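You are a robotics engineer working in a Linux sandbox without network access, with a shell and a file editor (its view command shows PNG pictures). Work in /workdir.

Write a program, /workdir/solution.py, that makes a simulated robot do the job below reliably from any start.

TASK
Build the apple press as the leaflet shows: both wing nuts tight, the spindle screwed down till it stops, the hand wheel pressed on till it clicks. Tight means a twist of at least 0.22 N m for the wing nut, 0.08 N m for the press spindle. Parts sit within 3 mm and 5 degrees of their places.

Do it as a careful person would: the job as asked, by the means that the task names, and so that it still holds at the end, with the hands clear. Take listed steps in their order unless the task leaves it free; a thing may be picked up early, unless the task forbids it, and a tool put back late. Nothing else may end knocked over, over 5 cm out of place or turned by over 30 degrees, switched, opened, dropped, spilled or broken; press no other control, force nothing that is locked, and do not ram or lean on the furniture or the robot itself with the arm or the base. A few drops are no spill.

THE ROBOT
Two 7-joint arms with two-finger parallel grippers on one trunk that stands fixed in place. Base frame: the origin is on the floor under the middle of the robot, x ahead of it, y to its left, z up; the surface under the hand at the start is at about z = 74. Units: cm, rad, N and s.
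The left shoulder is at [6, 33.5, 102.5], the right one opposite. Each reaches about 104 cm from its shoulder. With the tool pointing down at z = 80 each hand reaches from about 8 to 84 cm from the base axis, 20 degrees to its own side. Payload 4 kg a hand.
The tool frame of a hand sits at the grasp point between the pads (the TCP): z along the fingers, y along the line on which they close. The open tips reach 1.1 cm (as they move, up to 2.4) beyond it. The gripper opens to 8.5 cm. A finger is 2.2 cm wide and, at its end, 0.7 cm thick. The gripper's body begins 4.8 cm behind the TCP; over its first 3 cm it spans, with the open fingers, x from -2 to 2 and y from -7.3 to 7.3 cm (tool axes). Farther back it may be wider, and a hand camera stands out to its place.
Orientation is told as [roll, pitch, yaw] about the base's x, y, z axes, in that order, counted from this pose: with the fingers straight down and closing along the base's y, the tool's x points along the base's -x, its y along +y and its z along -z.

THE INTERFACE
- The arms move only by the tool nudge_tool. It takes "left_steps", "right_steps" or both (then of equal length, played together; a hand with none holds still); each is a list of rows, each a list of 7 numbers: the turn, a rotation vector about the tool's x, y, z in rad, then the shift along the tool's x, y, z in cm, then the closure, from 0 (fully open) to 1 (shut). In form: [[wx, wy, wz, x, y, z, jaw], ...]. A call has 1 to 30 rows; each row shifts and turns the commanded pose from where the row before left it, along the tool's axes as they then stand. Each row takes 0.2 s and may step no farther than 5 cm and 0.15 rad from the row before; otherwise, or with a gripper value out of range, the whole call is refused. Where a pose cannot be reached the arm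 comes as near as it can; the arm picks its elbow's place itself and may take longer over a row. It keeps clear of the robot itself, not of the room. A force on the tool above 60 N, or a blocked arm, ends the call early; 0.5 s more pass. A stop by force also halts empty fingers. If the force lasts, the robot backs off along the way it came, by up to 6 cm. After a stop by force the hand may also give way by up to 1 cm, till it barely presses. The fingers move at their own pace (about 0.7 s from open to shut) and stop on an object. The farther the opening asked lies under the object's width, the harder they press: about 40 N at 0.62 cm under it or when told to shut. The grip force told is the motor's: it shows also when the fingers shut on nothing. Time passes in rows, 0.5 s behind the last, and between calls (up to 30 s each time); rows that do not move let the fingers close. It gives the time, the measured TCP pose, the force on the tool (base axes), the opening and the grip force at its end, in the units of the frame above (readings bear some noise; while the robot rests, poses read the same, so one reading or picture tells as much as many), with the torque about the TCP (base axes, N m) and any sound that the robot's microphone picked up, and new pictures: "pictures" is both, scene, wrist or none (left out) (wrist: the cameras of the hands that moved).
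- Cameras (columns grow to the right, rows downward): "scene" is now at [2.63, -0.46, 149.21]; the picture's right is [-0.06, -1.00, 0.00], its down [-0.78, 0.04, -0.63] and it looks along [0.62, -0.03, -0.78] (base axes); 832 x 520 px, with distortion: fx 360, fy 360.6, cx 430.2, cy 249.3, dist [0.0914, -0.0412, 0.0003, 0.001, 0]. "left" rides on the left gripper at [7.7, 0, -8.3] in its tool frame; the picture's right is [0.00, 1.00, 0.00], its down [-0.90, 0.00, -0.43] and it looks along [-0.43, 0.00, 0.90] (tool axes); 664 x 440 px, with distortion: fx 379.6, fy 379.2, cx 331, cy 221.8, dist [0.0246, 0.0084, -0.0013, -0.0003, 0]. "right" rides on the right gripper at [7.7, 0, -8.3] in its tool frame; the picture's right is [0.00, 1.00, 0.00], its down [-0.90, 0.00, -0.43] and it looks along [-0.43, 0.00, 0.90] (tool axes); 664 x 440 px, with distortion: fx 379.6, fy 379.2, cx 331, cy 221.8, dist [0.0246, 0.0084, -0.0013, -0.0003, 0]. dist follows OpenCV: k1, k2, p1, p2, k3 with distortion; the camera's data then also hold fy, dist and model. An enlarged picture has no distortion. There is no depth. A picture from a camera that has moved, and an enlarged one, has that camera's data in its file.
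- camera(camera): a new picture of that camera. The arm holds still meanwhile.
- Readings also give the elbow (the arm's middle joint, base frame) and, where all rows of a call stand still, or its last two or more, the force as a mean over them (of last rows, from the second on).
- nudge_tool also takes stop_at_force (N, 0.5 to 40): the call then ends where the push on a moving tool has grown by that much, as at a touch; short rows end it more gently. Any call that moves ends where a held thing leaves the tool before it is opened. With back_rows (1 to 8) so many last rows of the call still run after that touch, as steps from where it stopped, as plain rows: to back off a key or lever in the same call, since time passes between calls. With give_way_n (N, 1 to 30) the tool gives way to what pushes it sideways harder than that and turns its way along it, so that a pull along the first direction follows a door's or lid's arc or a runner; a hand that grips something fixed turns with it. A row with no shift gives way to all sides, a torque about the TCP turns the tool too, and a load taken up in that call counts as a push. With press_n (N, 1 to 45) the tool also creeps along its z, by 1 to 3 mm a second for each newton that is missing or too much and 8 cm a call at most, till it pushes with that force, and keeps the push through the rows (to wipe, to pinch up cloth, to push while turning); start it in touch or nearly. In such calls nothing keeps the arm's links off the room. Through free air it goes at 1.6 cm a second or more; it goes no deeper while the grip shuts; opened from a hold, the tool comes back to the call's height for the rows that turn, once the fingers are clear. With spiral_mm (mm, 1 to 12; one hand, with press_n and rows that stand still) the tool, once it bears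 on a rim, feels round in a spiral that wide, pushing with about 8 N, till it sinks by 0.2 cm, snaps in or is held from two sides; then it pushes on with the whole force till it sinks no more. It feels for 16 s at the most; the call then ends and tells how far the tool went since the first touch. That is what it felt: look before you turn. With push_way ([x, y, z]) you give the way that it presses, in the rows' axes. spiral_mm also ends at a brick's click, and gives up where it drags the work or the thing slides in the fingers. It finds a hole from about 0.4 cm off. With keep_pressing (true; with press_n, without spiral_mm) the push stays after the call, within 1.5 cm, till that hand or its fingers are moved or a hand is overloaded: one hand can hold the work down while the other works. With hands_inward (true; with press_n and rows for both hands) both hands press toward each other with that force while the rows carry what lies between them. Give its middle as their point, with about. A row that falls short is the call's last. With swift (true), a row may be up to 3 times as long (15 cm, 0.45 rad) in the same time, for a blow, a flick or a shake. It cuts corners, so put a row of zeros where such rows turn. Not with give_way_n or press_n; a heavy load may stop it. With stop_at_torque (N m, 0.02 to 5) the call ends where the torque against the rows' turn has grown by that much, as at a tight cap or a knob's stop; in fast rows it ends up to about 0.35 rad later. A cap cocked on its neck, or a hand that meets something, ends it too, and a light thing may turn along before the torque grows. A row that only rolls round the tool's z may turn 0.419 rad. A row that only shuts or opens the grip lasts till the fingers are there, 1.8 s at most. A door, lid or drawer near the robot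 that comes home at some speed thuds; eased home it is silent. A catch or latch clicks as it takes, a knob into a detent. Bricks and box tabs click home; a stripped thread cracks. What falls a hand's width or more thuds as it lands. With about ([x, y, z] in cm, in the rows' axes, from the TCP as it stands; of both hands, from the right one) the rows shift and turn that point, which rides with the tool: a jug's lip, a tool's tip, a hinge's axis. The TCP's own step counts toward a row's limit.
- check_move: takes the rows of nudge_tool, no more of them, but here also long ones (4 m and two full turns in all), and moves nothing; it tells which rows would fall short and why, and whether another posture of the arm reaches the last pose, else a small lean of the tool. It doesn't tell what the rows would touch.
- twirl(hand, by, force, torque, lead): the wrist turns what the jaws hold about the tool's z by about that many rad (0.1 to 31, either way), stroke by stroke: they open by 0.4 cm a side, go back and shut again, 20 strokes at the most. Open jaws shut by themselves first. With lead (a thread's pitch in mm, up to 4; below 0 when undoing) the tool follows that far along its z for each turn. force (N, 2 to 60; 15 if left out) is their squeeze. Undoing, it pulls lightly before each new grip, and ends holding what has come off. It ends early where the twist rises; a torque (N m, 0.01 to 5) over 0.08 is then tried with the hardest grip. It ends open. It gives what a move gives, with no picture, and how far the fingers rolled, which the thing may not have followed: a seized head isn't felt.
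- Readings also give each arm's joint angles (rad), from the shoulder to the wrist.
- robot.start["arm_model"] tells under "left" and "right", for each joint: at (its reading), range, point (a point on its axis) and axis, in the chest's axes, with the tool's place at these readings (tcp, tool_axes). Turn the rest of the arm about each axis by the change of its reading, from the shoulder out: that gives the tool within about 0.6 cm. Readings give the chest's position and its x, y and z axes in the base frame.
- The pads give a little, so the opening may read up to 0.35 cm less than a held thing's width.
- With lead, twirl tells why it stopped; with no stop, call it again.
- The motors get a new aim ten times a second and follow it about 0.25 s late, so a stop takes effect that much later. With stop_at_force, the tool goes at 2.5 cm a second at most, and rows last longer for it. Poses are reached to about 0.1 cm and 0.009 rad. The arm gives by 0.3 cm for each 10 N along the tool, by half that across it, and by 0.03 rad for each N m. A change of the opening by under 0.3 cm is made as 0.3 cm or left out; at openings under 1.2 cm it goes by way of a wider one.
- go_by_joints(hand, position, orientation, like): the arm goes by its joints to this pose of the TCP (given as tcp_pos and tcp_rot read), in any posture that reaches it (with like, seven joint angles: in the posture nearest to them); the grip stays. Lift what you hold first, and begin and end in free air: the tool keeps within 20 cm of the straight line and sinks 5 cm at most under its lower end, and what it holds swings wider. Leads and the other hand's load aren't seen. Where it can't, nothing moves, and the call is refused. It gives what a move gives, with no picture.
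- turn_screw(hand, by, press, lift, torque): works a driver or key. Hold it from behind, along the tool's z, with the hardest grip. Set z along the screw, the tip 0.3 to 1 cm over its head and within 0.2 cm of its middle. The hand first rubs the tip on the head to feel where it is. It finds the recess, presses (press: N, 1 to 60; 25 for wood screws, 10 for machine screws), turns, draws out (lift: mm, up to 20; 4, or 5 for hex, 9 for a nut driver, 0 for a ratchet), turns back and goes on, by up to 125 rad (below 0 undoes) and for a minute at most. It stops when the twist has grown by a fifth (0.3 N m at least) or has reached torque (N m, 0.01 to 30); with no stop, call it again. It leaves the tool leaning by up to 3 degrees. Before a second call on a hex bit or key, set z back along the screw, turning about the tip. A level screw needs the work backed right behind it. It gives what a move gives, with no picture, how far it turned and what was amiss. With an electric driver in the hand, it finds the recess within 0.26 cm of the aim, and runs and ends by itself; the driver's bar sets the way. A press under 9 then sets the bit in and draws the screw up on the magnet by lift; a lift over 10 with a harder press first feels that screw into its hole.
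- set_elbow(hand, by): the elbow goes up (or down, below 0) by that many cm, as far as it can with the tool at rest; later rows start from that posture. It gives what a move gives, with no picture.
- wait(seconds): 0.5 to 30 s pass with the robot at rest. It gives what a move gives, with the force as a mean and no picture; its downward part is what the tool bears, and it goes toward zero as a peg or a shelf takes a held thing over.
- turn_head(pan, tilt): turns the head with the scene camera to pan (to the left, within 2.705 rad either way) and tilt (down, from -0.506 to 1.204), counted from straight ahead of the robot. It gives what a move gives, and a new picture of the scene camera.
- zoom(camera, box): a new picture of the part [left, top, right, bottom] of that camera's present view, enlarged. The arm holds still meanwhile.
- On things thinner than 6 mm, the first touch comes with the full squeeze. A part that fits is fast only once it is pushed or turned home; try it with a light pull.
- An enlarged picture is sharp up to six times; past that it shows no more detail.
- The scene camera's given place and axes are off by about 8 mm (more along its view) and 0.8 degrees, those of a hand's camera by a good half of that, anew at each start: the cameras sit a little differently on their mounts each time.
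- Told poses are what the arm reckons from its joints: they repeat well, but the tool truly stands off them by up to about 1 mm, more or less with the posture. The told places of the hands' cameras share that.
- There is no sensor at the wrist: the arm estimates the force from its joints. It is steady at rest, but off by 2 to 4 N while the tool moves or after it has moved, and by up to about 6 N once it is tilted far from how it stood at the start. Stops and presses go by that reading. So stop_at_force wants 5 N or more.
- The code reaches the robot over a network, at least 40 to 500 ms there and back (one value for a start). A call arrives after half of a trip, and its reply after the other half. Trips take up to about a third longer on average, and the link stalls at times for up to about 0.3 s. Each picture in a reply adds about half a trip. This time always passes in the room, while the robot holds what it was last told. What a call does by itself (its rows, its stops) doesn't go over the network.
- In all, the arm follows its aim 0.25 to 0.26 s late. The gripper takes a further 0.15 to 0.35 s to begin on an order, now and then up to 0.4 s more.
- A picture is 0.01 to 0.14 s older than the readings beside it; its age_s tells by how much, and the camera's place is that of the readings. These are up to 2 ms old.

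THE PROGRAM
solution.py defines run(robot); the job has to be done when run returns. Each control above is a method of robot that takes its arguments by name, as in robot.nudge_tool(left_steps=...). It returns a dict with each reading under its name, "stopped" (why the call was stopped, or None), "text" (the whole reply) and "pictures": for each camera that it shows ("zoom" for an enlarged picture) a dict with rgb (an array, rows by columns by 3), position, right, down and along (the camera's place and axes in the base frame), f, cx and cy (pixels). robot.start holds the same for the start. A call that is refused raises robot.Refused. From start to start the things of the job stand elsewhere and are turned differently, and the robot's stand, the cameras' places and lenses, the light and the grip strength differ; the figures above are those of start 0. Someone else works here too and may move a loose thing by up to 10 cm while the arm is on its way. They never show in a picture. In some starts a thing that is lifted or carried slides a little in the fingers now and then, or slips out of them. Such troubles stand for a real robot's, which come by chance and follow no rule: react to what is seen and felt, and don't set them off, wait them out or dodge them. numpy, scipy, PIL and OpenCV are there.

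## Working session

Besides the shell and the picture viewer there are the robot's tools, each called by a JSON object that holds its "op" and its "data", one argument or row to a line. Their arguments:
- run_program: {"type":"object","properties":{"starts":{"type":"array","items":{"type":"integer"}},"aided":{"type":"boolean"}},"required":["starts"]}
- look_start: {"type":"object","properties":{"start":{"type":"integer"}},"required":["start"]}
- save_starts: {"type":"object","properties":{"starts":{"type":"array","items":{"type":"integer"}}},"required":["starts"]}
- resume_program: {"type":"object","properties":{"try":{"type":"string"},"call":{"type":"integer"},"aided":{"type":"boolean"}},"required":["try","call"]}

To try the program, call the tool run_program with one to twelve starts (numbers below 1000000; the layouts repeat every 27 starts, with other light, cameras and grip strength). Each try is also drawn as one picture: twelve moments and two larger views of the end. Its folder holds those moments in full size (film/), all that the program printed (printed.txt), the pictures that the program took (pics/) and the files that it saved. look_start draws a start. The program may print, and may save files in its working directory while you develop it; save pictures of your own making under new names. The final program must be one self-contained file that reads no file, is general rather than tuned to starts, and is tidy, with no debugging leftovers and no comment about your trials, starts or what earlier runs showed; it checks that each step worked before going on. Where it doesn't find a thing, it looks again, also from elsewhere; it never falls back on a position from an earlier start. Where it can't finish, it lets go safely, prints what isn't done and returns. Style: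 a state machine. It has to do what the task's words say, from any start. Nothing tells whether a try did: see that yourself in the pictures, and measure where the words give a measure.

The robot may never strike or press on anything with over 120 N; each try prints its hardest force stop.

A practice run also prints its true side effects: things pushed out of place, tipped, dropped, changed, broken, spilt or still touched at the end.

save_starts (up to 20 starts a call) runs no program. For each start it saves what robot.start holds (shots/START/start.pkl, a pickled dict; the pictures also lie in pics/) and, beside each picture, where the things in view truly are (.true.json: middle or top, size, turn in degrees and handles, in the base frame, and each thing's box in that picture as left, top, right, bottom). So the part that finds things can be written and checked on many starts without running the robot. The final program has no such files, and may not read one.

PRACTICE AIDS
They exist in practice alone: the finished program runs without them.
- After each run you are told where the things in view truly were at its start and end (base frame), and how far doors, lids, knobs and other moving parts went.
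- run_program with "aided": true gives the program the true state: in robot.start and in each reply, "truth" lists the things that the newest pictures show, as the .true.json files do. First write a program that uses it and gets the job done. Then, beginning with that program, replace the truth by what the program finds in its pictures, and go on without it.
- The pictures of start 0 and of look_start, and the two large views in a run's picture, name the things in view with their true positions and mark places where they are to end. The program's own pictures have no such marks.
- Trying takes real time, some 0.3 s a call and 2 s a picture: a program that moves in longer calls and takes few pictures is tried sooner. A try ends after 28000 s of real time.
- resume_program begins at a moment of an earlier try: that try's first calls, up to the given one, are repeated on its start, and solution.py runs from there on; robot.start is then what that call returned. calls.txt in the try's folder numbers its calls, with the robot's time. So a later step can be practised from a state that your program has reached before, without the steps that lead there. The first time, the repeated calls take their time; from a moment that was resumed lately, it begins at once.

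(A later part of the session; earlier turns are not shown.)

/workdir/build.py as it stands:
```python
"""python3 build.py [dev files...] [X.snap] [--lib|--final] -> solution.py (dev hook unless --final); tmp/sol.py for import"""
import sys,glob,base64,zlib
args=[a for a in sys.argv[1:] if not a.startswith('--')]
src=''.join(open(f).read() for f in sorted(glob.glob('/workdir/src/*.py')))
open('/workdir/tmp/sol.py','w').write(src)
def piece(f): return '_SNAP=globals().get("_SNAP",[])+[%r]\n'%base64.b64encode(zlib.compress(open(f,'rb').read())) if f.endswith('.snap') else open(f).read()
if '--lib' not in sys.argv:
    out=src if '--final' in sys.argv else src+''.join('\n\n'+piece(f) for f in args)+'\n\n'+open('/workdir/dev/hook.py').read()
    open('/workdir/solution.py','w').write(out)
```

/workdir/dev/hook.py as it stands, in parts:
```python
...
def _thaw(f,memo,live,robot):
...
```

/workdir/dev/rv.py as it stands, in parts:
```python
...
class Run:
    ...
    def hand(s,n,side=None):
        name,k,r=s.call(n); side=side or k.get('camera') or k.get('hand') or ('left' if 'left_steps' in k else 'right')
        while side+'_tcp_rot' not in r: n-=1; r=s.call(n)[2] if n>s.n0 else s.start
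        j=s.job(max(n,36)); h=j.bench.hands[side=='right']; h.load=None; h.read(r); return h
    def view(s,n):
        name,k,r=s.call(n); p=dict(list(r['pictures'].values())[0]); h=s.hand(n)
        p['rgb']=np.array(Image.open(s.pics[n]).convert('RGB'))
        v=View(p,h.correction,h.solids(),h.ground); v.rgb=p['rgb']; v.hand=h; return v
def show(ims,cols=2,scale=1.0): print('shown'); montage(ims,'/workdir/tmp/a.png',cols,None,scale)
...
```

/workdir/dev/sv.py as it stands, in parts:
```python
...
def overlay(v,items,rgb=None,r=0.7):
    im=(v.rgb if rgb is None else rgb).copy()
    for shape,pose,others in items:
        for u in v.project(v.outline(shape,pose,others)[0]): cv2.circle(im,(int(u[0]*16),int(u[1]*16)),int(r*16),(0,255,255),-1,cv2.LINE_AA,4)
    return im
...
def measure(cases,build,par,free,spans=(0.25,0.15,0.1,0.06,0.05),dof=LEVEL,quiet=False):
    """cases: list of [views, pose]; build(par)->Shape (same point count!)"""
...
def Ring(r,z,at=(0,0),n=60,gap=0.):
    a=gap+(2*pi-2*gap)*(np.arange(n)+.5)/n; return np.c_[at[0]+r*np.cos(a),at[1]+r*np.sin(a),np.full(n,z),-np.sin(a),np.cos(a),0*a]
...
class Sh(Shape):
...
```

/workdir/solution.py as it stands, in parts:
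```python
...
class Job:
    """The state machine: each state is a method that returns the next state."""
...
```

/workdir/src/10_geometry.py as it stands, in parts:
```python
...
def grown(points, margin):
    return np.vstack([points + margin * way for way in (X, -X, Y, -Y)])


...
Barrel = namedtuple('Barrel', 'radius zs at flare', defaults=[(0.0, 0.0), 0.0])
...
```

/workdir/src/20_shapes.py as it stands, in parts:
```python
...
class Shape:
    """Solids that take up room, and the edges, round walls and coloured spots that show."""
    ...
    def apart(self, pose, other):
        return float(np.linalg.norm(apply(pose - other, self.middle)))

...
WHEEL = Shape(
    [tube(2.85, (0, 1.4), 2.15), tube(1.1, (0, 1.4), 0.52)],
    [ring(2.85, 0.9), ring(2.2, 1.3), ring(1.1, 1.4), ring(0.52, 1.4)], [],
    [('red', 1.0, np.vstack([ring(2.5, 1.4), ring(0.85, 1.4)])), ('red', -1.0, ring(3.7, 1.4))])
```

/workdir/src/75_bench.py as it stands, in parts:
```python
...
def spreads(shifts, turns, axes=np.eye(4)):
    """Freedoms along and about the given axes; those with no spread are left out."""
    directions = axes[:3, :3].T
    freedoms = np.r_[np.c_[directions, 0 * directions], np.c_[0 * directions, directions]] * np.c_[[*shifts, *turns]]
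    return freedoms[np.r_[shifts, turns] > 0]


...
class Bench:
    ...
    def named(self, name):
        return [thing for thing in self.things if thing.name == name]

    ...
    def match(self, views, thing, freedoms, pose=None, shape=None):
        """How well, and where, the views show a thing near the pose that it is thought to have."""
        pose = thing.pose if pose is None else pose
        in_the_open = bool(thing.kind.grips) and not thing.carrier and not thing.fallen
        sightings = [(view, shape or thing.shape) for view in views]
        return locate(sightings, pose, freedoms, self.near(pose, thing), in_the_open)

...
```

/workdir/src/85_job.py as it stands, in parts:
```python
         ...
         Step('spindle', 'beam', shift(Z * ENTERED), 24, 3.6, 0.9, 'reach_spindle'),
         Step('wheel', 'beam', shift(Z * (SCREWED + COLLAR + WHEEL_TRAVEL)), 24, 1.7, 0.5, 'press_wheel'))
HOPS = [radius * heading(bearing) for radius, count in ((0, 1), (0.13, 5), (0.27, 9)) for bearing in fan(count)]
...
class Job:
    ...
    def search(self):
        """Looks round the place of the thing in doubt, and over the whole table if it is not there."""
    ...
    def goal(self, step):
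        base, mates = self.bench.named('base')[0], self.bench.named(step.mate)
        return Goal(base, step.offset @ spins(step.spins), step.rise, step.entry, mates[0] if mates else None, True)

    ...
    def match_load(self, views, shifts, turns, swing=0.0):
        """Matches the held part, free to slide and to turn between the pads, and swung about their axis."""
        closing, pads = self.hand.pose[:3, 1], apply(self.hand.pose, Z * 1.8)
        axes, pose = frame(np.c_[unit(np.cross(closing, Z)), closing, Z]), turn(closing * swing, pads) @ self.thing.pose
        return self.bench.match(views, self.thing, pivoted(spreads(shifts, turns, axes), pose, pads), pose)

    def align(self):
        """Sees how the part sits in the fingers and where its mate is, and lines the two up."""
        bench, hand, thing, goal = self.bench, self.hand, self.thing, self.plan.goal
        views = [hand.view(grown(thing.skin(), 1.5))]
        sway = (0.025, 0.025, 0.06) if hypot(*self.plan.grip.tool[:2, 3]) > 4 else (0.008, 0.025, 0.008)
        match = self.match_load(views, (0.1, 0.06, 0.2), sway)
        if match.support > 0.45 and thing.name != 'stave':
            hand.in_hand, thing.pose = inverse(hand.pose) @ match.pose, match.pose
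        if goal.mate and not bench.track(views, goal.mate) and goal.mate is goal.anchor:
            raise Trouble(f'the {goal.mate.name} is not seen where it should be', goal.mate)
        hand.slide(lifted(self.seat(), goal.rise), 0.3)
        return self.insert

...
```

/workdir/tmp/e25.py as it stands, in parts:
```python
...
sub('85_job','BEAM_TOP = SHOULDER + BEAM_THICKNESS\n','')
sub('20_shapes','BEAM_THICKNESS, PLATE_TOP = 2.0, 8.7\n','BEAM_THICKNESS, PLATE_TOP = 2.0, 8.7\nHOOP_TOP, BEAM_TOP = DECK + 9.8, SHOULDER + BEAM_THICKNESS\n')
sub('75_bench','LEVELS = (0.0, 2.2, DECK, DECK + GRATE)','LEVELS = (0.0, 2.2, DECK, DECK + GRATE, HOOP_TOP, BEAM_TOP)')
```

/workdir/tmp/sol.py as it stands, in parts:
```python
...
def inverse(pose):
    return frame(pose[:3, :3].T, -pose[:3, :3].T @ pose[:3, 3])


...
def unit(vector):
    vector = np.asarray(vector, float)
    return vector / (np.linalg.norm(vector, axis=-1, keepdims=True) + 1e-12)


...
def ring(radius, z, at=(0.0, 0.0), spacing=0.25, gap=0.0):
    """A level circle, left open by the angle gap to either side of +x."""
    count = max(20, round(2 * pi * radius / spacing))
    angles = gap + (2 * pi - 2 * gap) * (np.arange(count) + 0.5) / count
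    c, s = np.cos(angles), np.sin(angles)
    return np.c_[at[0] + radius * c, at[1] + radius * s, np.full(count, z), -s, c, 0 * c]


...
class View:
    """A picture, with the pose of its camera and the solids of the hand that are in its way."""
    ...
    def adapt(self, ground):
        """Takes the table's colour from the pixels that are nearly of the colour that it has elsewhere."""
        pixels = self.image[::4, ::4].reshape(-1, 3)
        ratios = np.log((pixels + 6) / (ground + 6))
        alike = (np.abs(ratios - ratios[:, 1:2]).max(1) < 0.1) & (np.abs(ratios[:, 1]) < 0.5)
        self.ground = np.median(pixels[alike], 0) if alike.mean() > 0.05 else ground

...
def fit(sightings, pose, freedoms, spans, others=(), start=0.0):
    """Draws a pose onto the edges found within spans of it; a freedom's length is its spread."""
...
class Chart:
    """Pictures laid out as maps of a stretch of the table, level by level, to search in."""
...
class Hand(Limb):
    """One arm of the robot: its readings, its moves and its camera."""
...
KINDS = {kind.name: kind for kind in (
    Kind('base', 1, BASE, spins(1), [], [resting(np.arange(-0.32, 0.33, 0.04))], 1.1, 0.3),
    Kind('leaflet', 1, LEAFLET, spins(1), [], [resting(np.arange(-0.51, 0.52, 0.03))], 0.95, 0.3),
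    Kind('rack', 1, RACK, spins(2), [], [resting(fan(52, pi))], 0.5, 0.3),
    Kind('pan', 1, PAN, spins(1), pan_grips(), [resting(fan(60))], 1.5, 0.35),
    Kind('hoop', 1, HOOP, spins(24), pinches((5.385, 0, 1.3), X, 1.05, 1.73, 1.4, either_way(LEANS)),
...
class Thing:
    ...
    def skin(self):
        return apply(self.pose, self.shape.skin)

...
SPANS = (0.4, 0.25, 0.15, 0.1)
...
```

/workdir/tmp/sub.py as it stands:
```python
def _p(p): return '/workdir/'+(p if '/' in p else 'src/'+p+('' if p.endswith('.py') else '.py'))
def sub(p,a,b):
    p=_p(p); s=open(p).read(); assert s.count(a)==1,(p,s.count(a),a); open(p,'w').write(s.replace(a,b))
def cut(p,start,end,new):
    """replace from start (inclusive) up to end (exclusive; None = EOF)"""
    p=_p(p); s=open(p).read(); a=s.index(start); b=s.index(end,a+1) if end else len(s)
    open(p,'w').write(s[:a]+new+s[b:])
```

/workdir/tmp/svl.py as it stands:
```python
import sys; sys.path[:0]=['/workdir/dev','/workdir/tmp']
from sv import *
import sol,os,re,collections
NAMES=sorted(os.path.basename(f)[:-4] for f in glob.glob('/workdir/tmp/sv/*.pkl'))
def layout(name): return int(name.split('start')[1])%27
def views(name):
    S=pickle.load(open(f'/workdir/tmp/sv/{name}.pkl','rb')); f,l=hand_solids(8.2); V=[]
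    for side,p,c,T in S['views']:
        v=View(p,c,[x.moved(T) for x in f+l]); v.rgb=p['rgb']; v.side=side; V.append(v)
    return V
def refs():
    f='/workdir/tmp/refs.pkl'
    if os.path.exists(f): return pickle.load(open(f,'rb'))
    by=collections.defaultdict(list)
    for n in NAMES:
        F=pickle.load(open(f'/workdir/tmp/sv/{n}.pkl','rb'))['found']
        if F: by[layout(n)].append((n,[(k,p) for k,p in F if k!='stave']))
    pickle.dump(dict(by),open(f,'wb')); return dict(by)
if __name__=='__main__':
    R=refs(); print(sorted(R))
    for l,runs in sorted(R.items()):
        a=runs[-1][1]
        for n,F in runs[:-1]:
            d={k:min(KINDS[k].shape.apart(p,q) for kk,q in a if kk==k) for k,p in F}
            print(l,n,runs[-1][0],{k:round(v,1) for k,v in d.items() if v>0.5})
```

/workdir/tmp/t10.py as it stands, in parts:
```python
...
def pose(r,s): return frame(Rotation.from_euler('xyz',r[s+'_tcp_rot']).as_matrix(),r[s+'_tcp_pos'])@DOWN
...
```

```bash
cd /workdir && cat > tmp/v2.py <<'E'
import sys; sys.path[:0]=['/workdir/dev','/workdir/tmp']
from rv import *; from rv import _thaw
cv2.setNumThreads(1); Hand.ground=None
np.set_printoptions(precision=2,suppress=True,sign='+',floatmode='fixed')
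def num(f): return int(os.path.basename(f)[:4])
def load(f): top,memo,_,_=pickle.load(open(f,'rb')); return _thaw(top,memo,{},None)
ims=[]
for d in sorted(glob.glob('/workdir/runs/0[23][2379]_start1[0-9][0-9]')):
    try: R=Run(os.path.basename(d))
    except Exception as e: continue
    for i,f in enumerate(R.snaps):
        if '_release' not in f or num(f)<500: continue
        jr=load(f)
        if not jr.plan.goal.final or jr.thing.name!='wheel': continue
        fa=[g for g in R.snaps[:i] if '_align' in g][-1]; fi=[g for g in R.snaps[:i] if '_insert' in g][-1]
        ja,ji=map(load,(fa,fi)); hops=(num(f)-num(fi)+1)//2
        h=ja.hand; c=h.pose[:3,1]; A=np.c_[unit(np.cross(c,Z)),c].T
        seat=lambda q:(q.plan.goal.anchor.pose@q.plan.offset)[:3,3]
        k=[k for k in sorted(R.pics) if k>num(fa)][0]; v=R.view(k); beam=ja.bench.named('beam')[0]; sp=ja.bench.named('spindle')[0]
        mb=ja.bench.match([v],beam,spreads((0.1,0.1,0),(0,0,0)))
        went=jr.thing.pose[:3,3]; inh=(h.pose@ji.hand.in_hand-h.pose@h.in_hand)[:3,3]
        print(d[-3:],'%2d'%hops,'lean %2.0f'%np.degrees(acos(-h.pose[2,2])),'inh',A@inh,'%+.2f'%inh[2],'went-: trk',A@(went-seat(ji)),'bef',A@(went-seat(ja)),'beam',A@(went-seat(ja)-(mb.pose-beam.pose)[:3,3]),'%.2f/%d'%(mb.support,mb.count),'spi',A@(went-sp.pose[:3,3]),'z %.2f'%(went-seat(ji))[2])
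        if d[-3:] in('119','126','122','104'): ims.append(cv2.imread(d+'/dbg/%04d.jpg'%k)[...,::-1])
show(ims[:4],2,0.8)
E
python3 tmp/v2.py 2>&1 | tail -32
```

```text
100  1 lean 22 inh [-0.15 +0.00] +0.20 went-: trk [+0.01 -0.02] bef [+0.01 -0.02] beam [-0.10 +0.01] 0.72/132 spi [-0.16 -0.02] z 0.13
101  4 lean 46 inh [-0.07 +0.03] +0.07 went-: trk [+0.13 -0.12] bef [+0.13 -0.12] beam [+0.26 -0.12] 0.26/70 spi [-0.09 +0.00] z -0.04
102  1 lean 34 inh [-0.06 -0.02] -0.38 went-: trk [-0.11 -0.04] bef [-0.11 -0.04] beam [-0.03 -0.04] 0.60/137 spi [+0.04 +0.03] z -0.06
103  1 lean 28 inh [+0.04 -0.02] -0.23 went-: trk [+0.05 +0.07] bef [+0.05 +0.07] beam [+0.04 +0.07] 0.82/123 spi [+0.06 -0.05] z -0.27
104  5 lean 40 inh [+0.01 +0.01] +0.00 went-: trk [+0.06 +0.11] bef [+0.04 +0.05] beam [+0.01 +0.05] 0.40/72 spi [+0.01 -0.04] z -0.10
105  1 lean 34 inh [+0.07 +0.01] -0.09 went-: trk [+0.03 -0.11] bef [+0.03 -0.11] beam [-0.06 -0.09] 0.77/116 spi [+0.12 -0.03] z -0.13
106  2 lean 34 inh [-0.06 +0.01] -0.06 went-: trk [-0.27 +0.22] bef [+0.07 +0.12] beam [+0.06 +0.12] 0.73/134 spi [+0.03 +0.06] z -0.14
107  1 lean  8 inh [-0.11 +0.06] +0.14 went-: trk [-0.16 +0.05] bef [-0.16 +0.05] beam [-0.15 +0.07] 0.73/153 spi [-0.26 +0.10] z 0.09
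108  3 lean 22 inh [+0.01 -0.03] -0.18 went-: trk [+0.13 -0.11] bef [+0.11 -0.27] beam [+0.02 -0.28] 0.82/167 spi [-0.09 -0.21] z 0.24
110  1 lean 22 inh [-0.14 +0.03] +0.22 went-: trk [-0.15 -0.04] bef [-0.15 -0.04] beam [-0.15 -0.04] 0.72/158 spi [-0.12 +0.02] z 0.18
111 11 lean 34 inh [+0.00 +0.04] +0.04 went-: trk [+0.34 -0.22] bef [+0.55 -0.18] beam [+0.56 -0.18] 0.05/80 spi [+0.41 -0.11] z -0.06
113  2 lean 28 inh [-0.06 -0.05] +0.35 went-: trk [-0.14 -0.01] bef [-0.14 -0.01] beam [-0.03 -0.07] 0.67/91 spi [+0.01 +0.09] z 0.20
114  1 lean 40 inh [-0.11 -0.01] -0.04 went-: trk [+0.16 +0.08] bef [+0.01 -0.11] beam [-0.03 -0.11] 0.56/59 spi [-0.16 -0.23] z -0.08
116  1 lean 15 inh [-0.02 +0.01] -0.44 went-: trk [+0.06 -0.04] bef [+0.06 -0.04] beam [+0.10 -0.05] 0.66/121 spi [+0.08 -0.02] z -0.44
117  1 lean 28 inh [+0.03 -0.04] -0.13 went-: trk [-0.01 +0.21] bef [-0.03 +0.01] beam [+0.03 -0.02] 0.81/107 spi [-0.02 -0.28] z -0.19
118  1 lean 34 inh [-0.01 -0.03] -0.07 went-: trk [-0.10 +0.03] bef [+0.03 -0.01] beam [+0.08 -0.04] 0.73/81 spi [+0.24 -0.01] z -0.06
119  9 lean 34 inh [+0.08 +0.01] -0.06 went-: trk [-0.12 -0.43] bef [+0.22 -0.16] beam [+0.02 -0.10] 0.81/128 spi [+0.01 +0.04] z -0.14
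119  9 lean 15 inh [-0.13 -0.08] +0.37 went-: trk [+0.03 -0.44] bef [+0.03 -0.44] beam [+0.02 -0.44] 0.85/123 spi [-0.26 -0.48] z 0.18
120  1 lean 15 inh [-0.02 -0.02] +0.27 went-: trk [+0.01 -0.05] bef [+0.01 -0.05] beam [-0.14 +0.03] 0.76/109 spi [-0.22 -0.06] z 0.17
121  1 lean 28 inh [-0.09 -0.00] +0.19 went-: trk [-0.12 +0.02] bef [-0.12 +0.02] beam [-0.09 -0.00] 0.91/95 spi [-0.02 -0.17] z 0.12
122  3 lean 40 inh [+0.04 -0.01] -0.01 went-: trk [-0.22 -0.11] bef [-0.15 -0.05] beam [-0.01 -0.05] 0.69/64 spi [+0.09 +0.06] z -0.05
123  1 lean 40 inh [-0.08 +0.04] -0.20 went-: trk [+0.04 -0.01] bef [+0.04 -0.01] beam [-0.04 -0.01] 0.57/63 spi [+0.05 +0.08] z -0.19
124  2 lean 34 inh [+0.05 -0.09] -0.05 went-: trk [-0.28 +0.10] bef [-0.12 +0.09] beam [+0.04 +0.01] 0.59/80 spi [+0.18 -0.02] z -0.03
125  1 lean 15 inh [-0.24 +0.05] +0.31 went-: trk [-0.09 -0.00] bef [-0.09 -0.00] beam [-0.09 -0.00] 0.48/102 spi [-0.07 -0.03] z 0.23
126  5 lean 28 inh [-0.05 -0.01] -0.18 went-: trk [+0.08 +0.23] bef [+0.09 +0.04] beam [+0.11 +0.03] 0.84/141 spi [+0.09 -0.23] z -0.23
127  1 lean 22 inh [-0.23 +0.06] +0.24 went-: trk [-0.00 +0.04] bef [+0.02 +0.16] beam [-0.08 +0.18] 0.55/151 spi [-0.17 +0.06] z 0.18
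129  1 lean 34 inh [+0.00 +0.04] -0.04 went-: trk [+0.07 -0.06] bef [+0.07 +0.02] beam [+0.05 +0.02] 0.77/78 spi [+0.03 +0.13] z -0.14
148  1 lean 52 inh [+0.06 +0.03] +0.22 went-: trk [-0.07 +0.00] bef [-0.07 +0.00] beam [+0.06 +0.04] 0.74/97 spi [-0.02 -0.04] z 0.20
shown
```

View /workdir/tmp/a.png

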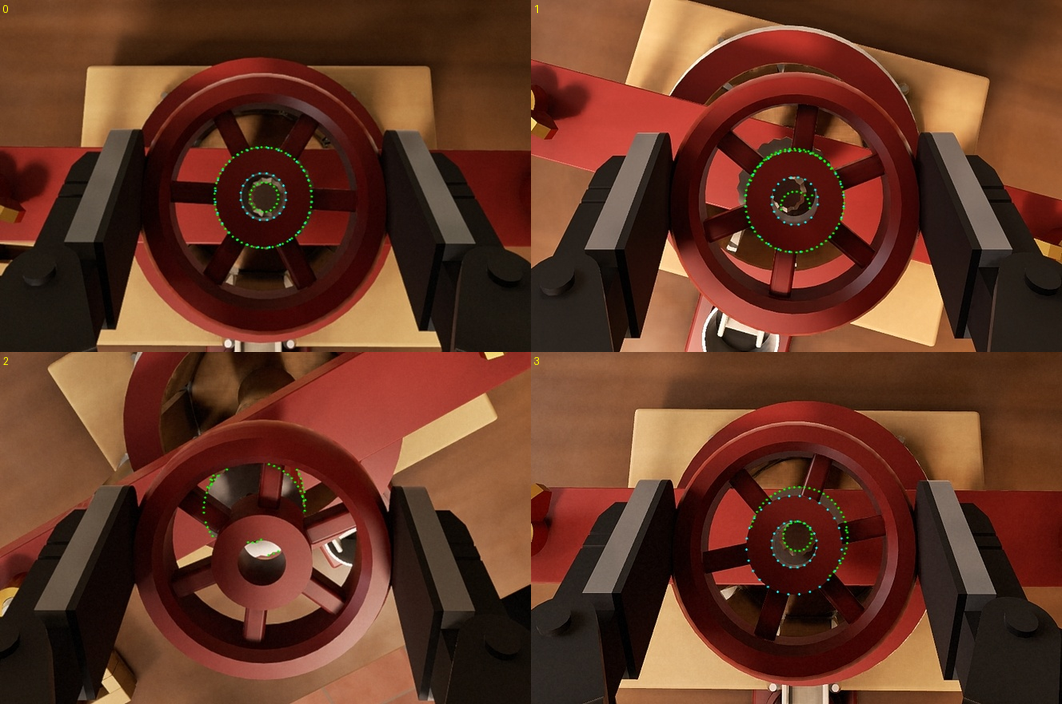

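```bash
cd /workdir && cat > tmp/v3.py <<'E'
import sys; sys.path[:0]=['/workdir/dev','/workdir/tmp']
from rv import *; from rv import _thaw
cv2.setNumThreads(1); Hand.ground=None
def num(f): return int(os.path.basename(f)[:4])
def load(f): top,memo,_,_=pickle.load(open(f,'rb')); return _thaw(top,memo,{},None)
cases=[]
for d in sorted(glob.glob('/workdir/runs/0[23][2379]_start1[0-9][0-9]')):
    try: R=Run(os.path.basename(d))
    except Exception as e: continue
    for i,f in enumerate(R.snaps):
        if '_grasp' not in f or num(f)<500: continue
        j=load(f)
        if j.thing.name!='wheel' or j.thing.fallen or j.thing.carrier: continue
        k0=[k for k in sorted(R.pics) if k<=num(f)][-1]; k1=[k for k in sorted(R.pics) if k>num(f)][0]
        V=[R.view(k0),R.view(k1)]; cases.append([V,j.thing.pose,d[-3:]]); break
pickle.dump([([(v.rgb,v.pose,v.focal,v.centre,v.lens,v.blinds) for v in V],T,n) for V,T,n in cases],open('/workdir/tmp/wheel.pkl','wb'))
show([overlay(c[0][1],[(WHEEL,c[1],[])]) for c in cases[:4]],2,1.0)
print(len(cases))
E
python3 tmp/v3.py; grep -n "def hides" -A28 src/10_geometry.py
```

```text
shown
27
138:    def hides(self, points, eye, skin=0.04):
139-        """Which of the points the solid hides from the eye."""
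140-        start = self.local(points)
141-        way = self.local(eye) - start + 1e-9
142-        ends = np.stack([(sign * (self.half - skin) - start) / way for sign in (-1, 1)])
143-        enter, leave = np.maximum(ends.min(0).max(1), 0), np.minimum(ends.max(0).min(1), 1)
144-        if self.bore is None:
145-            return enter < leave
146-        square = (way[:, :2] ** 2).sum(1)
147-        middle = -(start[:, :2] * way[:, :2]).sum(1) / square
148-        miss = (start[:, :2] ** 2).sum(1) - middle ** 2 * square
149-        outer, inner = (np.sqrt(np.maximum(radius ** 2 - miss, 0) / square)
150-                        for radius in (self.half[0] - skin, self.bore + skin * (self.bore > 0)))
151-        enter, leave = np.maximum(enter, middle - outer), np.minimum(leave, middle + outer)
152-        return (enter < leave) & ((enter < middle - inner) | (leave > middle + inner))
153-
154-    def surface(self, spacing):
155-        """Points spread over the surface."""
156-        def spread(low, high):
157-            return np.linspace(low, high, ceil((high - low) / spacing) + 1)
158-
159-        if self.bore is None:
160-            grid = np.stack(np.meshgrid(*[spread(-h, h) for h in self.half]), -1).reshape(-1, 3)
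161-            return apply(self.pose, grid[(np.abs(grid) > self.half - 1e-6).any(1)])
162-        points = []
163-        for radius in spread(self.bore, self.half[0]):
164-            on_wall = radius == self.half[0] or 0 < radius == self.bore
165-            count = max(1, ceil(2 * pi * radius / spacing))
166-            for z in spread(-self.half[2], self.half[2]) if on_wall else (-self.half[2], self.half[2]):
```

View /workdir/tmp/a.png

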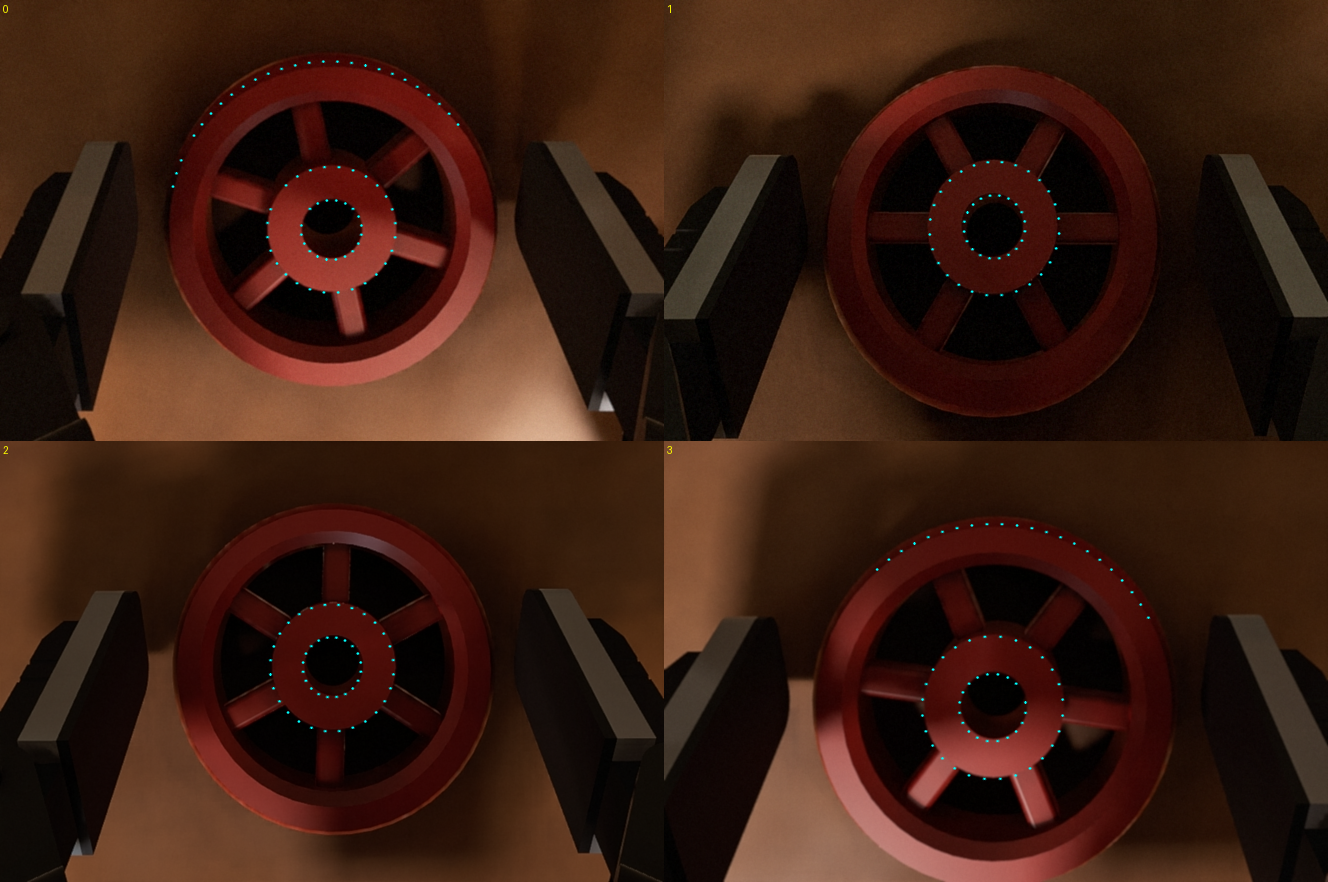

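```bash
cd /workdir && cat > tmp/v4.py <<'E'
import sys; sys.path[:0]=['/workdir/dev','/workdir/tmp']
from rv import *
def cases():
    out=[]
    for V,T,n in pickle.load(open('/workdir/tmp/wheel.pkl','rb')):
        W=[]
        for rgb,pose,f,c,lens,bl in V:
            v=View(dict(rgb=rgb,right=pose[:3,0],down=pose[:3,1],along=pose[:3,2],position=pose[:3,3],f=f[0],fy=f[1],cx=c[0],cy=c[1],dist=lens),np.eye(4),bl); v.rgb=rgb; W.append(v)
        out.append([W,T])
    return out
if __name__=='__main__':
  C=cases()[:16]
  def build(p): return Sh([],[Ring(p['ro'],p['zo'],n=50),Ring(p['rc'],p['zc'],n=50),Ring(p['ri'],p['zi'],n=50),Ring(p['rh'],1.4,n=30),Ring(p['rb'],1.4,n=20)])
  for init in (dict(ro=2.87,zo=1.1,rc=2.35,zc=1.4,ri=2.08,zi=1.1,rh=1.1,rb=0.52),):
    p,T=measure(C,build,init,list(init),spans=(0.12,0.08,0.06,0.05),dof=np.eye(6)[[0,1]])
  show([overlay(C[k][0][1],[(build(p),T[k],[])]) for k in (0,3,5,7)],2,1.0)
E
time python3 tmp/v4.py
```

```text
{'ro': 2.802, 'zo': 1.35, 'rc': 2.398, 'zc': 1.346, 'ri': 2.174, 'zi': 0.32, 'rh': 1.103, 'rb': 0.52} med 0.43
shown
real	0m6.332s
user	0m9.034s
sys	0m0.185s
```

View /workdir/tmp/a.png

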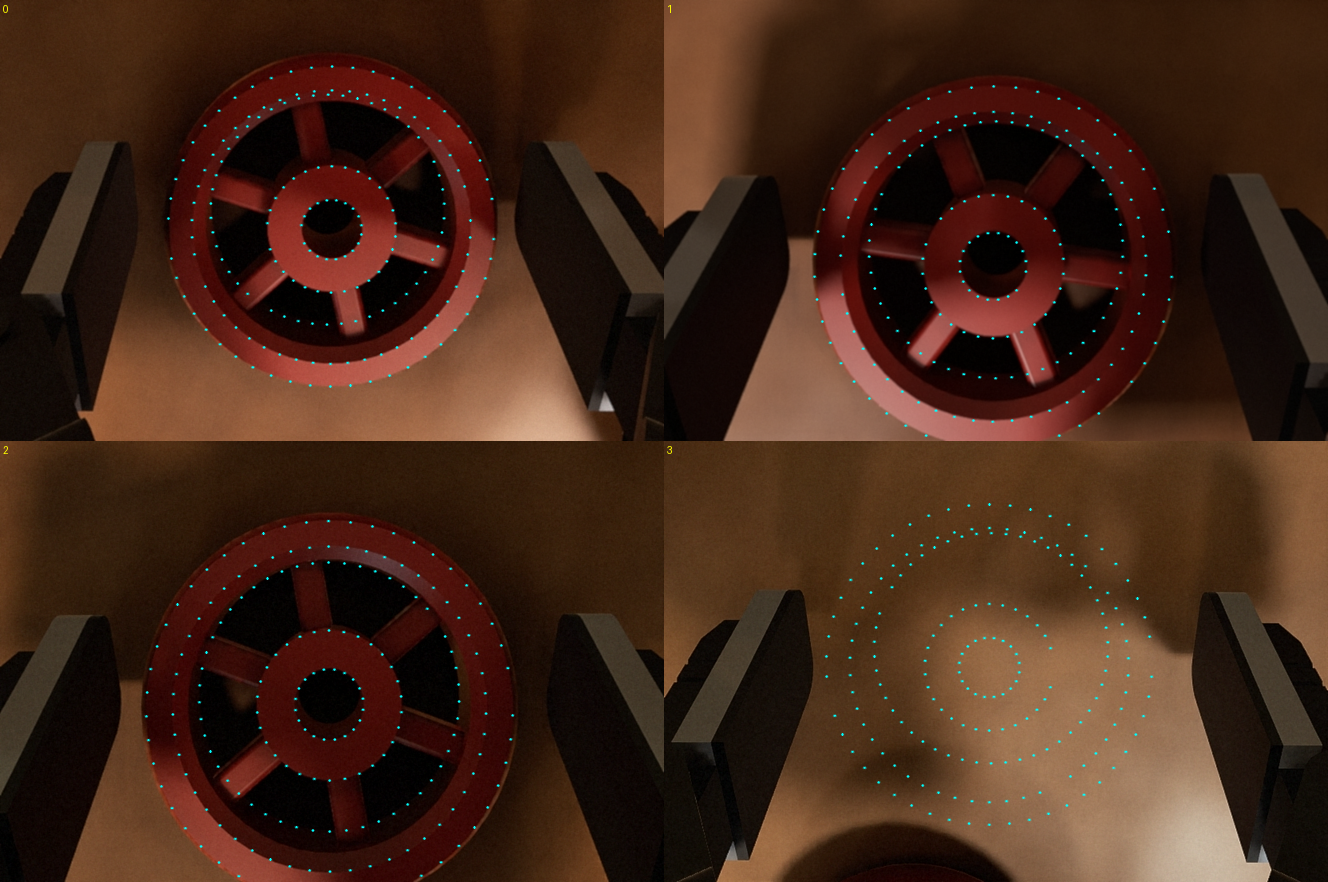

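```bash
cd /workdir && cat tmp/t44.py; cat tmp/t45.py; ls tmp/sv | wc -l
```

```text
# whole first survey offline: every candidate's score/support, true or false
from svl import *
cv2.setNumThreads(1)
REF={l:r[-1][1] for l,r in refs().items()}
def survey(name):
    V=views(name)
    for side in ('left','right'):
        own=[v for v in V if v.side==side]; g=np.median([v.ground for v in own],0)
        for v in own: v.adapt(g)
    ch=Chart(V,(36,-72),(104,72),0.25); ref=REF[layout(name)]; b=object.__new__(Bench); b.things=[]; out=[]
    fits=[]; _fit=sol.fit
    def spy(*a,**k): m=_fit(*a,**k); fits.append((a[1],m)); return m
    sol.fit=spy; _search=ch.search; last={}
    def sspy(shape,rest,count): last['c']=_search(shape,rest,count); return last['c']
    ch.search=sspy
    for kind in KINDS.values():
        while len(b.named(kind.name))<kind.count and kind.name!='stave':
            fits.clear(); pose=b.find(ch,kind); mine=[p for n,p in ref if n==kind.name]
            err=lambda p:min(kind.shape.apart(p,q) for q in mine)
            cands=[(next(s for s,p in last['c'] if p is start),m.support,m.count,err(m.pose)) for start,m in fits]
            out.append((kind.name,None if pose is None else err(pose),cands))
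            if pose is None: print(name,kind.name,'NONE',[(round(s,2),round(err(p),1)) for s,p in last['c'][:3]],flush=True); break
            if err(pose)>1.0: print(name,kind.name,'WRONG',np.round(cands,2),flush=True)
            b.things.append(Thing(kind,pose))
            if kind.name=='rack': rack=b.things[-1]; b.things+=[Thing(KINDS['stave'],pose@p,rack) for p in POCKETS]
    sol.fit=_fit; del ch.search; import gc; gc.collect()
    return out
part=int(sys.argv[1]); names=[n for n in NAMES if len(sys.argv)<3 or re.search(sys.argv[2],n)]
t=time.time(); res={n:survey(n) for n in names[part::2]}; print((time.time()-t)/len(res),'s each')
pickle.dump(res,open(f'/workdir/tmp/m{part}.pkl','wb'))
from svl import *
r={**pickle.load(open('tmp/m0.pkl','rb')),**pickle.load(open('tmp/m1.pkl','rb'))}
for k,kind in KINDS.items():
    T,F,M=[],[],[]
    for n,out in r.items():
        for kk,e,c in out:
            if kk!=k: continue
            mer=lambda x:x[1]+0.7*x[0]/kind.score
            t=[x for x in c if x[3]<1.0]; f=[x for x in c if x[3]>3.5]
            if t: T.append((*max(t,key=mer)[:2],mer(max(t,key=mer)),n))
            if f: F.append((*max(f,key=mer)[:2],mer(max(f,key=mer)),n))
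            if t and f: M.append((round(T[-1][2]-F[-1][2],2),n))
    if T: print('%-8s thr %.2f true score min %.2f sup min %.2f merit min %.2f (%d) | false n %d'%(k,kind.score,min(t[0] for t in T),min(t[1] for t in T),min(t[2] for t in T),len(T),len(F)),[np.round(f[:3],2).tolist() for f in sorted(F,key=lambda f:-f[2])[:2]],sorted(M)[:2])
60
```

```bash
cd /workdir && cat > tmp/v5.py <<'E'
import sys; sys.path[:0]=['/workdir/dev','/workdir/tmp']
from rv import *; from rv import _thaw
cv2.setNumThreads(1); Hand.ground=None
np.set_printoptions(precision=2,suppress=True,sign='+',floatmode='fixed')
def num(f): return int(os.path.basename(f)[:4])
def load(f): top,memo,_,_=pickle.load(open(f,'rb')); return _thaw(top,memo,{},None)
NEW=Shape(WHEEL.solids,[ring(2.8,1.37),ring(2.4,1.37),ring(1.1,1.4),ring(0.52,1.4)],[],WHEEL.marks)
old=[];new=[]
for d in sorted(glob.glob('/workdir/runs/0[23][2379]_start1[0-9][0-9]')):
    try: R=Run(os.path.basename(d))
    except Exception as e: continue
    for i,f in enumerate(R.snaps):
        if '_release' not in f or num(f)<500: continue
        jr=load(f)
        if not jr.plan.goal.final or jr.thing.name!='wheel': continue
        fa=[g for g in R.snaps[:i] if '_align' in g][-1]; fi=[g for g in R.snaps[:i] if '_insert' in g][-1]
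        ja,ji=map(load,(fa,fi)); hops=(num(f)-num(fi)+1)//2
        h=ja.hand; c=h.pose[:3,1]; A=np.c_[unit(np.cross(c,Z)),c,Z].T
        seat=lambda q:(q.plan.goal.anchor.pose@q.plan.offset)[:3,3]
        k=[k for k in sorted(R.pics) if k>num(fa)][0]; v=R.view(k); beam=ja.bench.named('beam')[0]
        mb=ja.bench.match([v],beam,spreads((0.1,0.1,0),(0,0,0))); s=seat(ja)+(mb.pose-beam.pose)[:3,3]*(mb.support>0.4)
        out=''
        for S,L in ((WHEEL,old),(NEW,new)):
            ja.thing.shape=S; m=ja.match_load([v],(0.1,0.06,0.2),(0.008,0.025,0.008)); e=A@((jr.hand.pose@inverse(h.pose)@m.pose)[:3,3]-s); L.append(e)
            out+=' | %.2f/%d inh %s err %s'%(m.support,m.count,A@(m.pose-ja.thing.pose)[:3,3],e)
        print(d[-3:],'%2d'%hops,out)
for L in (old,new): print(np.median(L,0),np.median(np.abs(L-np.median(L,0)),0)*1.48,np.std(L,0))
E
python3 tmp/v5.py 2>&1 | tail -32
```

```text
100  1  | 0.71/72 inh [-0.15 +0.00 +0.20] err [-0.10 +0.01 +0.13] | 0.86/171 inh [+0.00 +0.04 -0.10] err [+0.05 +0.04 -0.16]
101  4  | 0.87/48 inh [-0.07 +0.03 +0.07] err [+0.13 -0.12 -0.04] | 0.82/170 inh [-0.07 +0.04 +0.06] err [+0.14 -0.11 -0.04]
102  1  | 0.90/48 inh [-0.06 -0.02 -0.38] err [-0.03 -0.04 -0.06] | 0.88/168 inh [-0.02 -0.01 -0.45] err [+0.01 -0.03 -0.13]
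103  1  | 0.85/68 inh [+0.04 -0.02 -0.23] err [+0.04 +0.07 -0.27] | 0.84/164 inh [-0.02 -0.01 -0.12] err [-0.02 +0.08 -0.16]
104  5  | 0.90/48 inh [+0.01 +0.01 +0.00] err [+0.04 +0.05 -0.10] | 0.89/174 inh [+0.02 +0.02 -0.02] err [+0.05 +0.07 -0.11]
105  1  | 0.90/52 inh [+0.07 +0.01 -0.09] err [-0.06 -0.09 -0.13] | 0.84/165 inh [+0.07 +0.02 -0.09] err [-0.06 -0.08 -0.13]
106  2  | 0.96/48 inh [-0.06 +0.01 -0.06] err [+0.06 +0.12 -0.14] | 0.89/176 inh [-0.05 +0.01 -0.07] err [+0.07 +0.12 -0.14]
107  1  | 0.64/70 inh [-0.11 +0.06 +0.14] err [-0.15 +0.07 +0.09] | 0.89/154 inh [+0.08 +0.06 -0.09] err [+0.05 +0.07 -0.13]
108  3  | 0.73/72 inh [+0.01 -0.03 -0.18] err [+0.02 -0.28 +0.24] | 0.91/166 inh [-0.04 -0.03 -0.08] err [-0.03 -0.29 +0.34]
110  1  | 0.84/72 inh [-0.14 +0.03 +0.22] err [-0.15 -0.04 +0.18] | 0.88/170 inh [+0.04 +0.05 -0.09] err [+0.03 -0.02 -0.13]
111 11  | 0.89/48 inh [+0.00 +0.04 +0.04] err [+0.55 -0.18 -0.06] | 0.81/170 inh [-0.00 +0.05 +0.06] err [+0.55 -0.17 -0.03]
113  2  | 0.80/69 inh [-0.06 -0.05 +0.35] err [-0.03 -0.07 +0.20] | 0.85/167 inh [+0.07 -0.04 +0.06] err [+0.11 -0.06 -0.09]
114  1  | 0.93/48 inh [-0.11 -0.01 -0.04] err [-0.03 -0.11 -0.08] | 0.84/174 inh [-0.11 -0.00 -0.05] err [-0.03 -0.11 -0.09]
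116  1  | 0.61/72 inh [-0.02 +0.01 -0.44] err [+0.10 -0.05 -0.44] | 0.83/163 inh [-0.18 -0.00 -0.09] err [-0.06 -0.06 -0.10]
117  1  | 0.88/67 inh [+0.03 -0.04 -0.13] err [+0.03 -0.02 -0.19] | 0.88/170 inh [-0.02 -0.05 -0.04] err [-0.02 -0.02 -0.10]
118  1  | 0.87/48 inh [-0.01 -0.03 -0.07] err [+0.08 -0.04 -0.06] | 0.86/173 inh [+0.01 -0.03 -0.08] err [+0.10 -0.04 -0.07]
119  9  | 0.92/47 inh [+0.08 +0.01 -0.06] err [+0.02 -0.10 -0.14] | 0.93/176 inh [+0.09 +0.02 -0.09] err [+0.03 -0.09 -0.17]
119  9  | 0.75/71 inh [-0.13 -0.08 +0.37] err [+0.02 -0.44 +0.18] | 0.83/159 inh [+0.11 -0.08 +0.07] err [+0.27 -0.44 -0.12]
120  1  | 0.79/70 inh [-0.02 -0.02 +0.27] err [-0.14 +0.03 +0.17] | 0.93/156 inh [+0.18 -0.01 +0.01] err [+0.06 +0.04 -0.08]
121  1  | 0.77/71 inh [-0.09 -0.00 +0.19] err [-0.09 -0.00 +0.12] | 0.86/174 inh [+0.07 -0.01 -0.11] err [+0.08 -0.01 -0.17]
122  3  | 0.96/48 inh [+0.04 -0.01 -0.01] err [-0.01 -0.05 -0.05] | 0.89/177 inh [+0.04 -0.01 -0.01] err [-0.00 -0.05 -0.04]
123  1  | 0.90/48 inh [-0.08 +0.04 -0.20] err [-0.04 -0.01 -0.19] | 0.87/174 inh [-0.08 +0.05 -0.26] err [-0.03 -0.00 -0.26]
124  2  | 0.92/48 inh [+0.05 -0.09 -0.05] err [+0.04 +0.01 -0.03] | 0.80/173 inh [+0.06 -0.09 -0.07] err [+0.05 +0.01 -0.05]
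125  1  | 0.62/72 inh [-0.24 +0.05 +0.31] err [-0.09 -0.00 +0.23] | 0.85/163 inh [-0.06 +0.06 +0.01] err [+0.09 +0.01 -0.07]
126  5  | 0.93/66 inh [-0.05 -0.01 -0.18] err [+0.11 +0.03 -0.23] | 0.90/175 inh [-0.10 -0.01 -0.12] err [+0.06 +0.03 -0.17]
127  1  | 0.71/71 inh [-0.23 +0.06 +0.24] err [-0.08 +0.18 +0.18] | 0.77/168 inh [-0.06 +0.07 -0.07] err [+0.10 +0.19 -0.13]
129  1  | 0.88/48 inh [+0.00 +0.04 -0.04] err [+0.05 +0.02 -0.14] | 0.85/170 inh [+0.00 +0.04 -0.05] err [+0.06 +0.03 -0.15]
148  1  | 0.81/69 inh [+0.06 +0.03 +0.22] err [+0.06 +0.04 +0.20] | 0.84/174 inh [-0.07 +0.04 -0.11] err [-0.08 +0.05 -0.13]
[+0.02 -0.01 -0.05] [+0.08 +0.07 +0.21] [+0.13 +0.12 +0.18]
[+0.05 -0.02 -0.12] [+0.07 +0.08 +0.06] [+0.12 +0.12 +0.10]
```

```bash
cd /workdir/tmp && cat > e26.py <<'E'
from sub import *
sub('20_shapes',"[ring(2.85, 0.9), ring(2.2, 1.3), ring(1.1, 1.4), ring(0.52, 1.4)], [],","[ring(2.8, 1.37), ring(2.4, 1.37), ring(1.1, 1.4), ring(0.52, 1.4)], [Barrel(2.87, (0.2, 1.1))],")
sub('85_job',"24, 1.7, 0.5, 'press_wheel'","24, 1.7, 0.3, 'press_wheel'")
sub('85_job','''        views = [hand.view(grown(thing.skin(), 1.5))]
        sway =''','''        views = [hand.view(grown(thing.skin(), 3.0 if thing.name == 'nut' else 1.5))]
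        sway =''')
E
python3 e26.py; cd ..; grep -n "def flanks" -A14 src/10_geometry.py; grep -n "def grown" -A5 src/10_geometry.py
cat > tmp/v6.py <<'E'
# wheel only, all recorded surveys: old and new shape
from svl import *
cv2.setNumThreads(1)
REF={l:r[-1][1] for l,r in refs().items()}
OLD=Shape(WHEEL.solids,[ring(2.85, 0.9), ring(2.2, 1.3), ring(1.1, 1.4), ring(0.52, 1.4)],[],WHEEL.marks)
for name in NAMES[int(sys.argv[1])::2]:
    V=views(name)
    for side in ('left','right'):
        own=[v for v in V if v.side==side]; g=np.median([v.ground for v in own],0)
        for v in own: v.adapt(g)
    ch=Chart(V,(36,-72),(104,72),0.25); ref=REF[layout(name)]; true=[p for n,p in ref if n=='wheel'][0]; row=[]
    for S in (OLD,WHEEL):
        c=ch.search(S,KINDS['wheel'].rests[0],8); t=[(s,p) for s,p in c if S.apart(p,true)<1]; f=[s for s,p in c if S.apart(p,true)>3.5]
        m=t and fit([(v,S) for v in V],t[0][1],spreads((0.3,0.3,0),(0,0,0.1)),SPANS)
        row+=[t[0][0] if t else 0,m.support if t else 0,S.apart(m.pose,true) if t else 9,max(f)]
    print(name,*np.round(row,2),flush=True)
E
python3 build.py --lib; export OMP_NUM_THREADS=1 OPENBLAS_NUM_THREADS=1; cd tmp; time (python3 v6.py 0 > o1.txt 2>&1 & python3 v6.py 1 > o2.txt 2>&1; wait); cat o1.txt o2.txt | python3 -c "
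import sys,numpy as np
A=np.array([[float(x) for x in l.split()[1:]] for l in sys.stdin]); print(len(A)); print(A.min(0)); print(np.median(A,0)); print(A.max(0))"
```

```text
259:def flanks(barrel, eye):
260-    """The two lines along which a round wall turns away from the eye."""
261-    towards = eye[:2] - barrel.at
262-    spread = acos(min(1.0, barrel.radius / (hypot(*towards) + 1e-9)))
263-    ways = [heading(atan2(towards[1], towards[0]) + side * spread) for side in (-1, 1)]
264-    return np.vstack([stroke((*barrel.at, barrel.zs[0]) + barrel.radius * way,
265-                             (*barrel.at, barrel.zs[1]) + (barrel.radius + barrel.flare) * way, 0.15) for way in ways])
74:def grown(points, margin):
75-    return np.vstack([points + margin * way for way in (X, -X, Y, -Y)])
76-
77-
78-def yaw_of(pose):
79-    return atan2(pose[1, 0], pose[0, 0])
60
[1.03 0.42 0.   0.57 1.   0.54 0.01 0.56]
[1.51  0.69  0.065 0.76  1.505 0.78  0.08  0.78 ]
[1.68 0.99 0.28 0.84 1.68 0.88 0.28 0.87]
real	0m26.500s
user	0m50.972s
sys	0m0.724s
```

```bash
cd /workdir/tmp && cat > e27.py <<'E'
from sub import *
sub('85_job','''        views = [hand.view(grown(thing.skin(), 3.0 if thing.name == 'nut' else 1.5))]
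        sway =''','''        below = 3.5 if thing.name == 'nut' else 0.0
        views = [hand.view(grown(np.r_[thing.skin(), thing.skin() - Z * below], 1.5))]
        sway =''')
E
python3 e27.py; cd ..; ls runs/037_start142/dbg | grep -E "037[0-9]|038[0-9]"; 
cat > tmp/x_c.py <<'E'
CENTRED=0.1
_STOP=lambda s,name: name=='reach_nut' and sum(t.step is not None for t in s.bench.named('nut'))==2
def reach_nut(s): return s.advance
Job.reach_nut=reach_nut
E
python3 build.py runs/037_start142/dbg/0378_review.snap tmp/x_c.py
```

```text
0370_insert.snap
0373_release.snap
0375_inspect.snap
0376.jpg
0378.jpg
0378_advance.snap
0378_choose.snap
0378_review.snap
0380.jpg
0382.jpg
0382_centre.snap
0385.jpg
0388.jpg
```

{"op": "resume_program", "data": {
  "try": "037_start142",
  "call": 378,
  "aided": true
}}

```text
start 142: the program ran to its end; ended at 1451 s after 356 calls; force stops 0; side effects: none; picture: runs/040_start142/film.png
truly, at the start (base frame, cm): steel juice cup middle [49.6, -32.2, 75.8], turned -2.0 degrees; juice pan middle [92.1, -25.0, 75.3], turned 168.0 degrees; basket stave middle [58.2, 49.7, 79.1], turned -92.0 degrees; basket stave middle [58.0, 45.7, 79.1], turned -92.0 degrees; basket stave middle [57.9, 41.7, 79.1], turned -92.0 degrees; basket stave middle [57.8, 37.7, 79.1], turned -92.0 degrees; basket stave middle [57.7, 33.7, 79.1], turned -92.0 degrees; basket stave middle [63.2, 49.6, 79.1], turned -92.0 degrees; basket stave middle [63.0, 45.6, 79.1], turned -92.0 degrees; basket stave middle [62.9, 41.6, 79.1], turned -92.0 degrees; basket stave middle [62.8, 37.6, 79.1], turned -92.0 degrees; basket stave middle [62.7, 33.6, 79.1], turned -92.0 degrees; basket hoop middle [78.9, 47.8, 74.9], turned -43.0 degrees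; pressing plate middle [55.7, 61.5, 78.3], turned -36.0 degrees; cross beam middle [51.3, -10.7, 75.0], turned -68.0 degrees; wing nut middle [71.4, -1.6, 74.7], turned 100.0 degrees
truly, at the end (base frame, cm): steel juice cup middle [55.8, 15.2, 77.0], turned -61.0 degrees; juice pan middle [66.2, 15.0, 80.9], turned -91.0 degrees; basket stave middle [71.8, 11.9, 84.5], turned -127.0 degrees; basket stave middle [71.8, 18.0, 84.5], turned 125.0 degrees; basket stave middle [63.3, 12.0, 84.5], turned 125.0 degrees; basket stave middle [63.4, 18.1, 84.5], turned -127.0 degrees; basket stave middle [62.4, 15.0, 84.5], turned 89.0 degrees; basket stave middle [72.7, 14.9, 84.5], turned 89.0 degrees; basket stave middle [69.1, 10.1, 84.5], turned -163.0 degrees; basket stave middle [69.2, 19.9, 84.5], turned 161.0 degrees; basket stave middle [65.9, 10.1, 84.5], turned 161.0 degrees; basket stave middle [66.0, 20.0, 84.5], turned -162.0 degrees; basket hoop middle [67.7, 15.0, 88.5], turned -104.0 degrees; pressing plate middle [67.6, 15.0, 85.9], turned -156.0 degrees; cross beam middle [67.5, 15.0, 93.4], turned -90.0 degrees; wing nut middle [67.5, 4.9, 96.2], turned 92.0 degrees
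Setback: the beam does not go in.
Setback: the nut is not seen where it should be.
Setback: the fingers missed the nut.
Setback: the fingers missed the nut.
```

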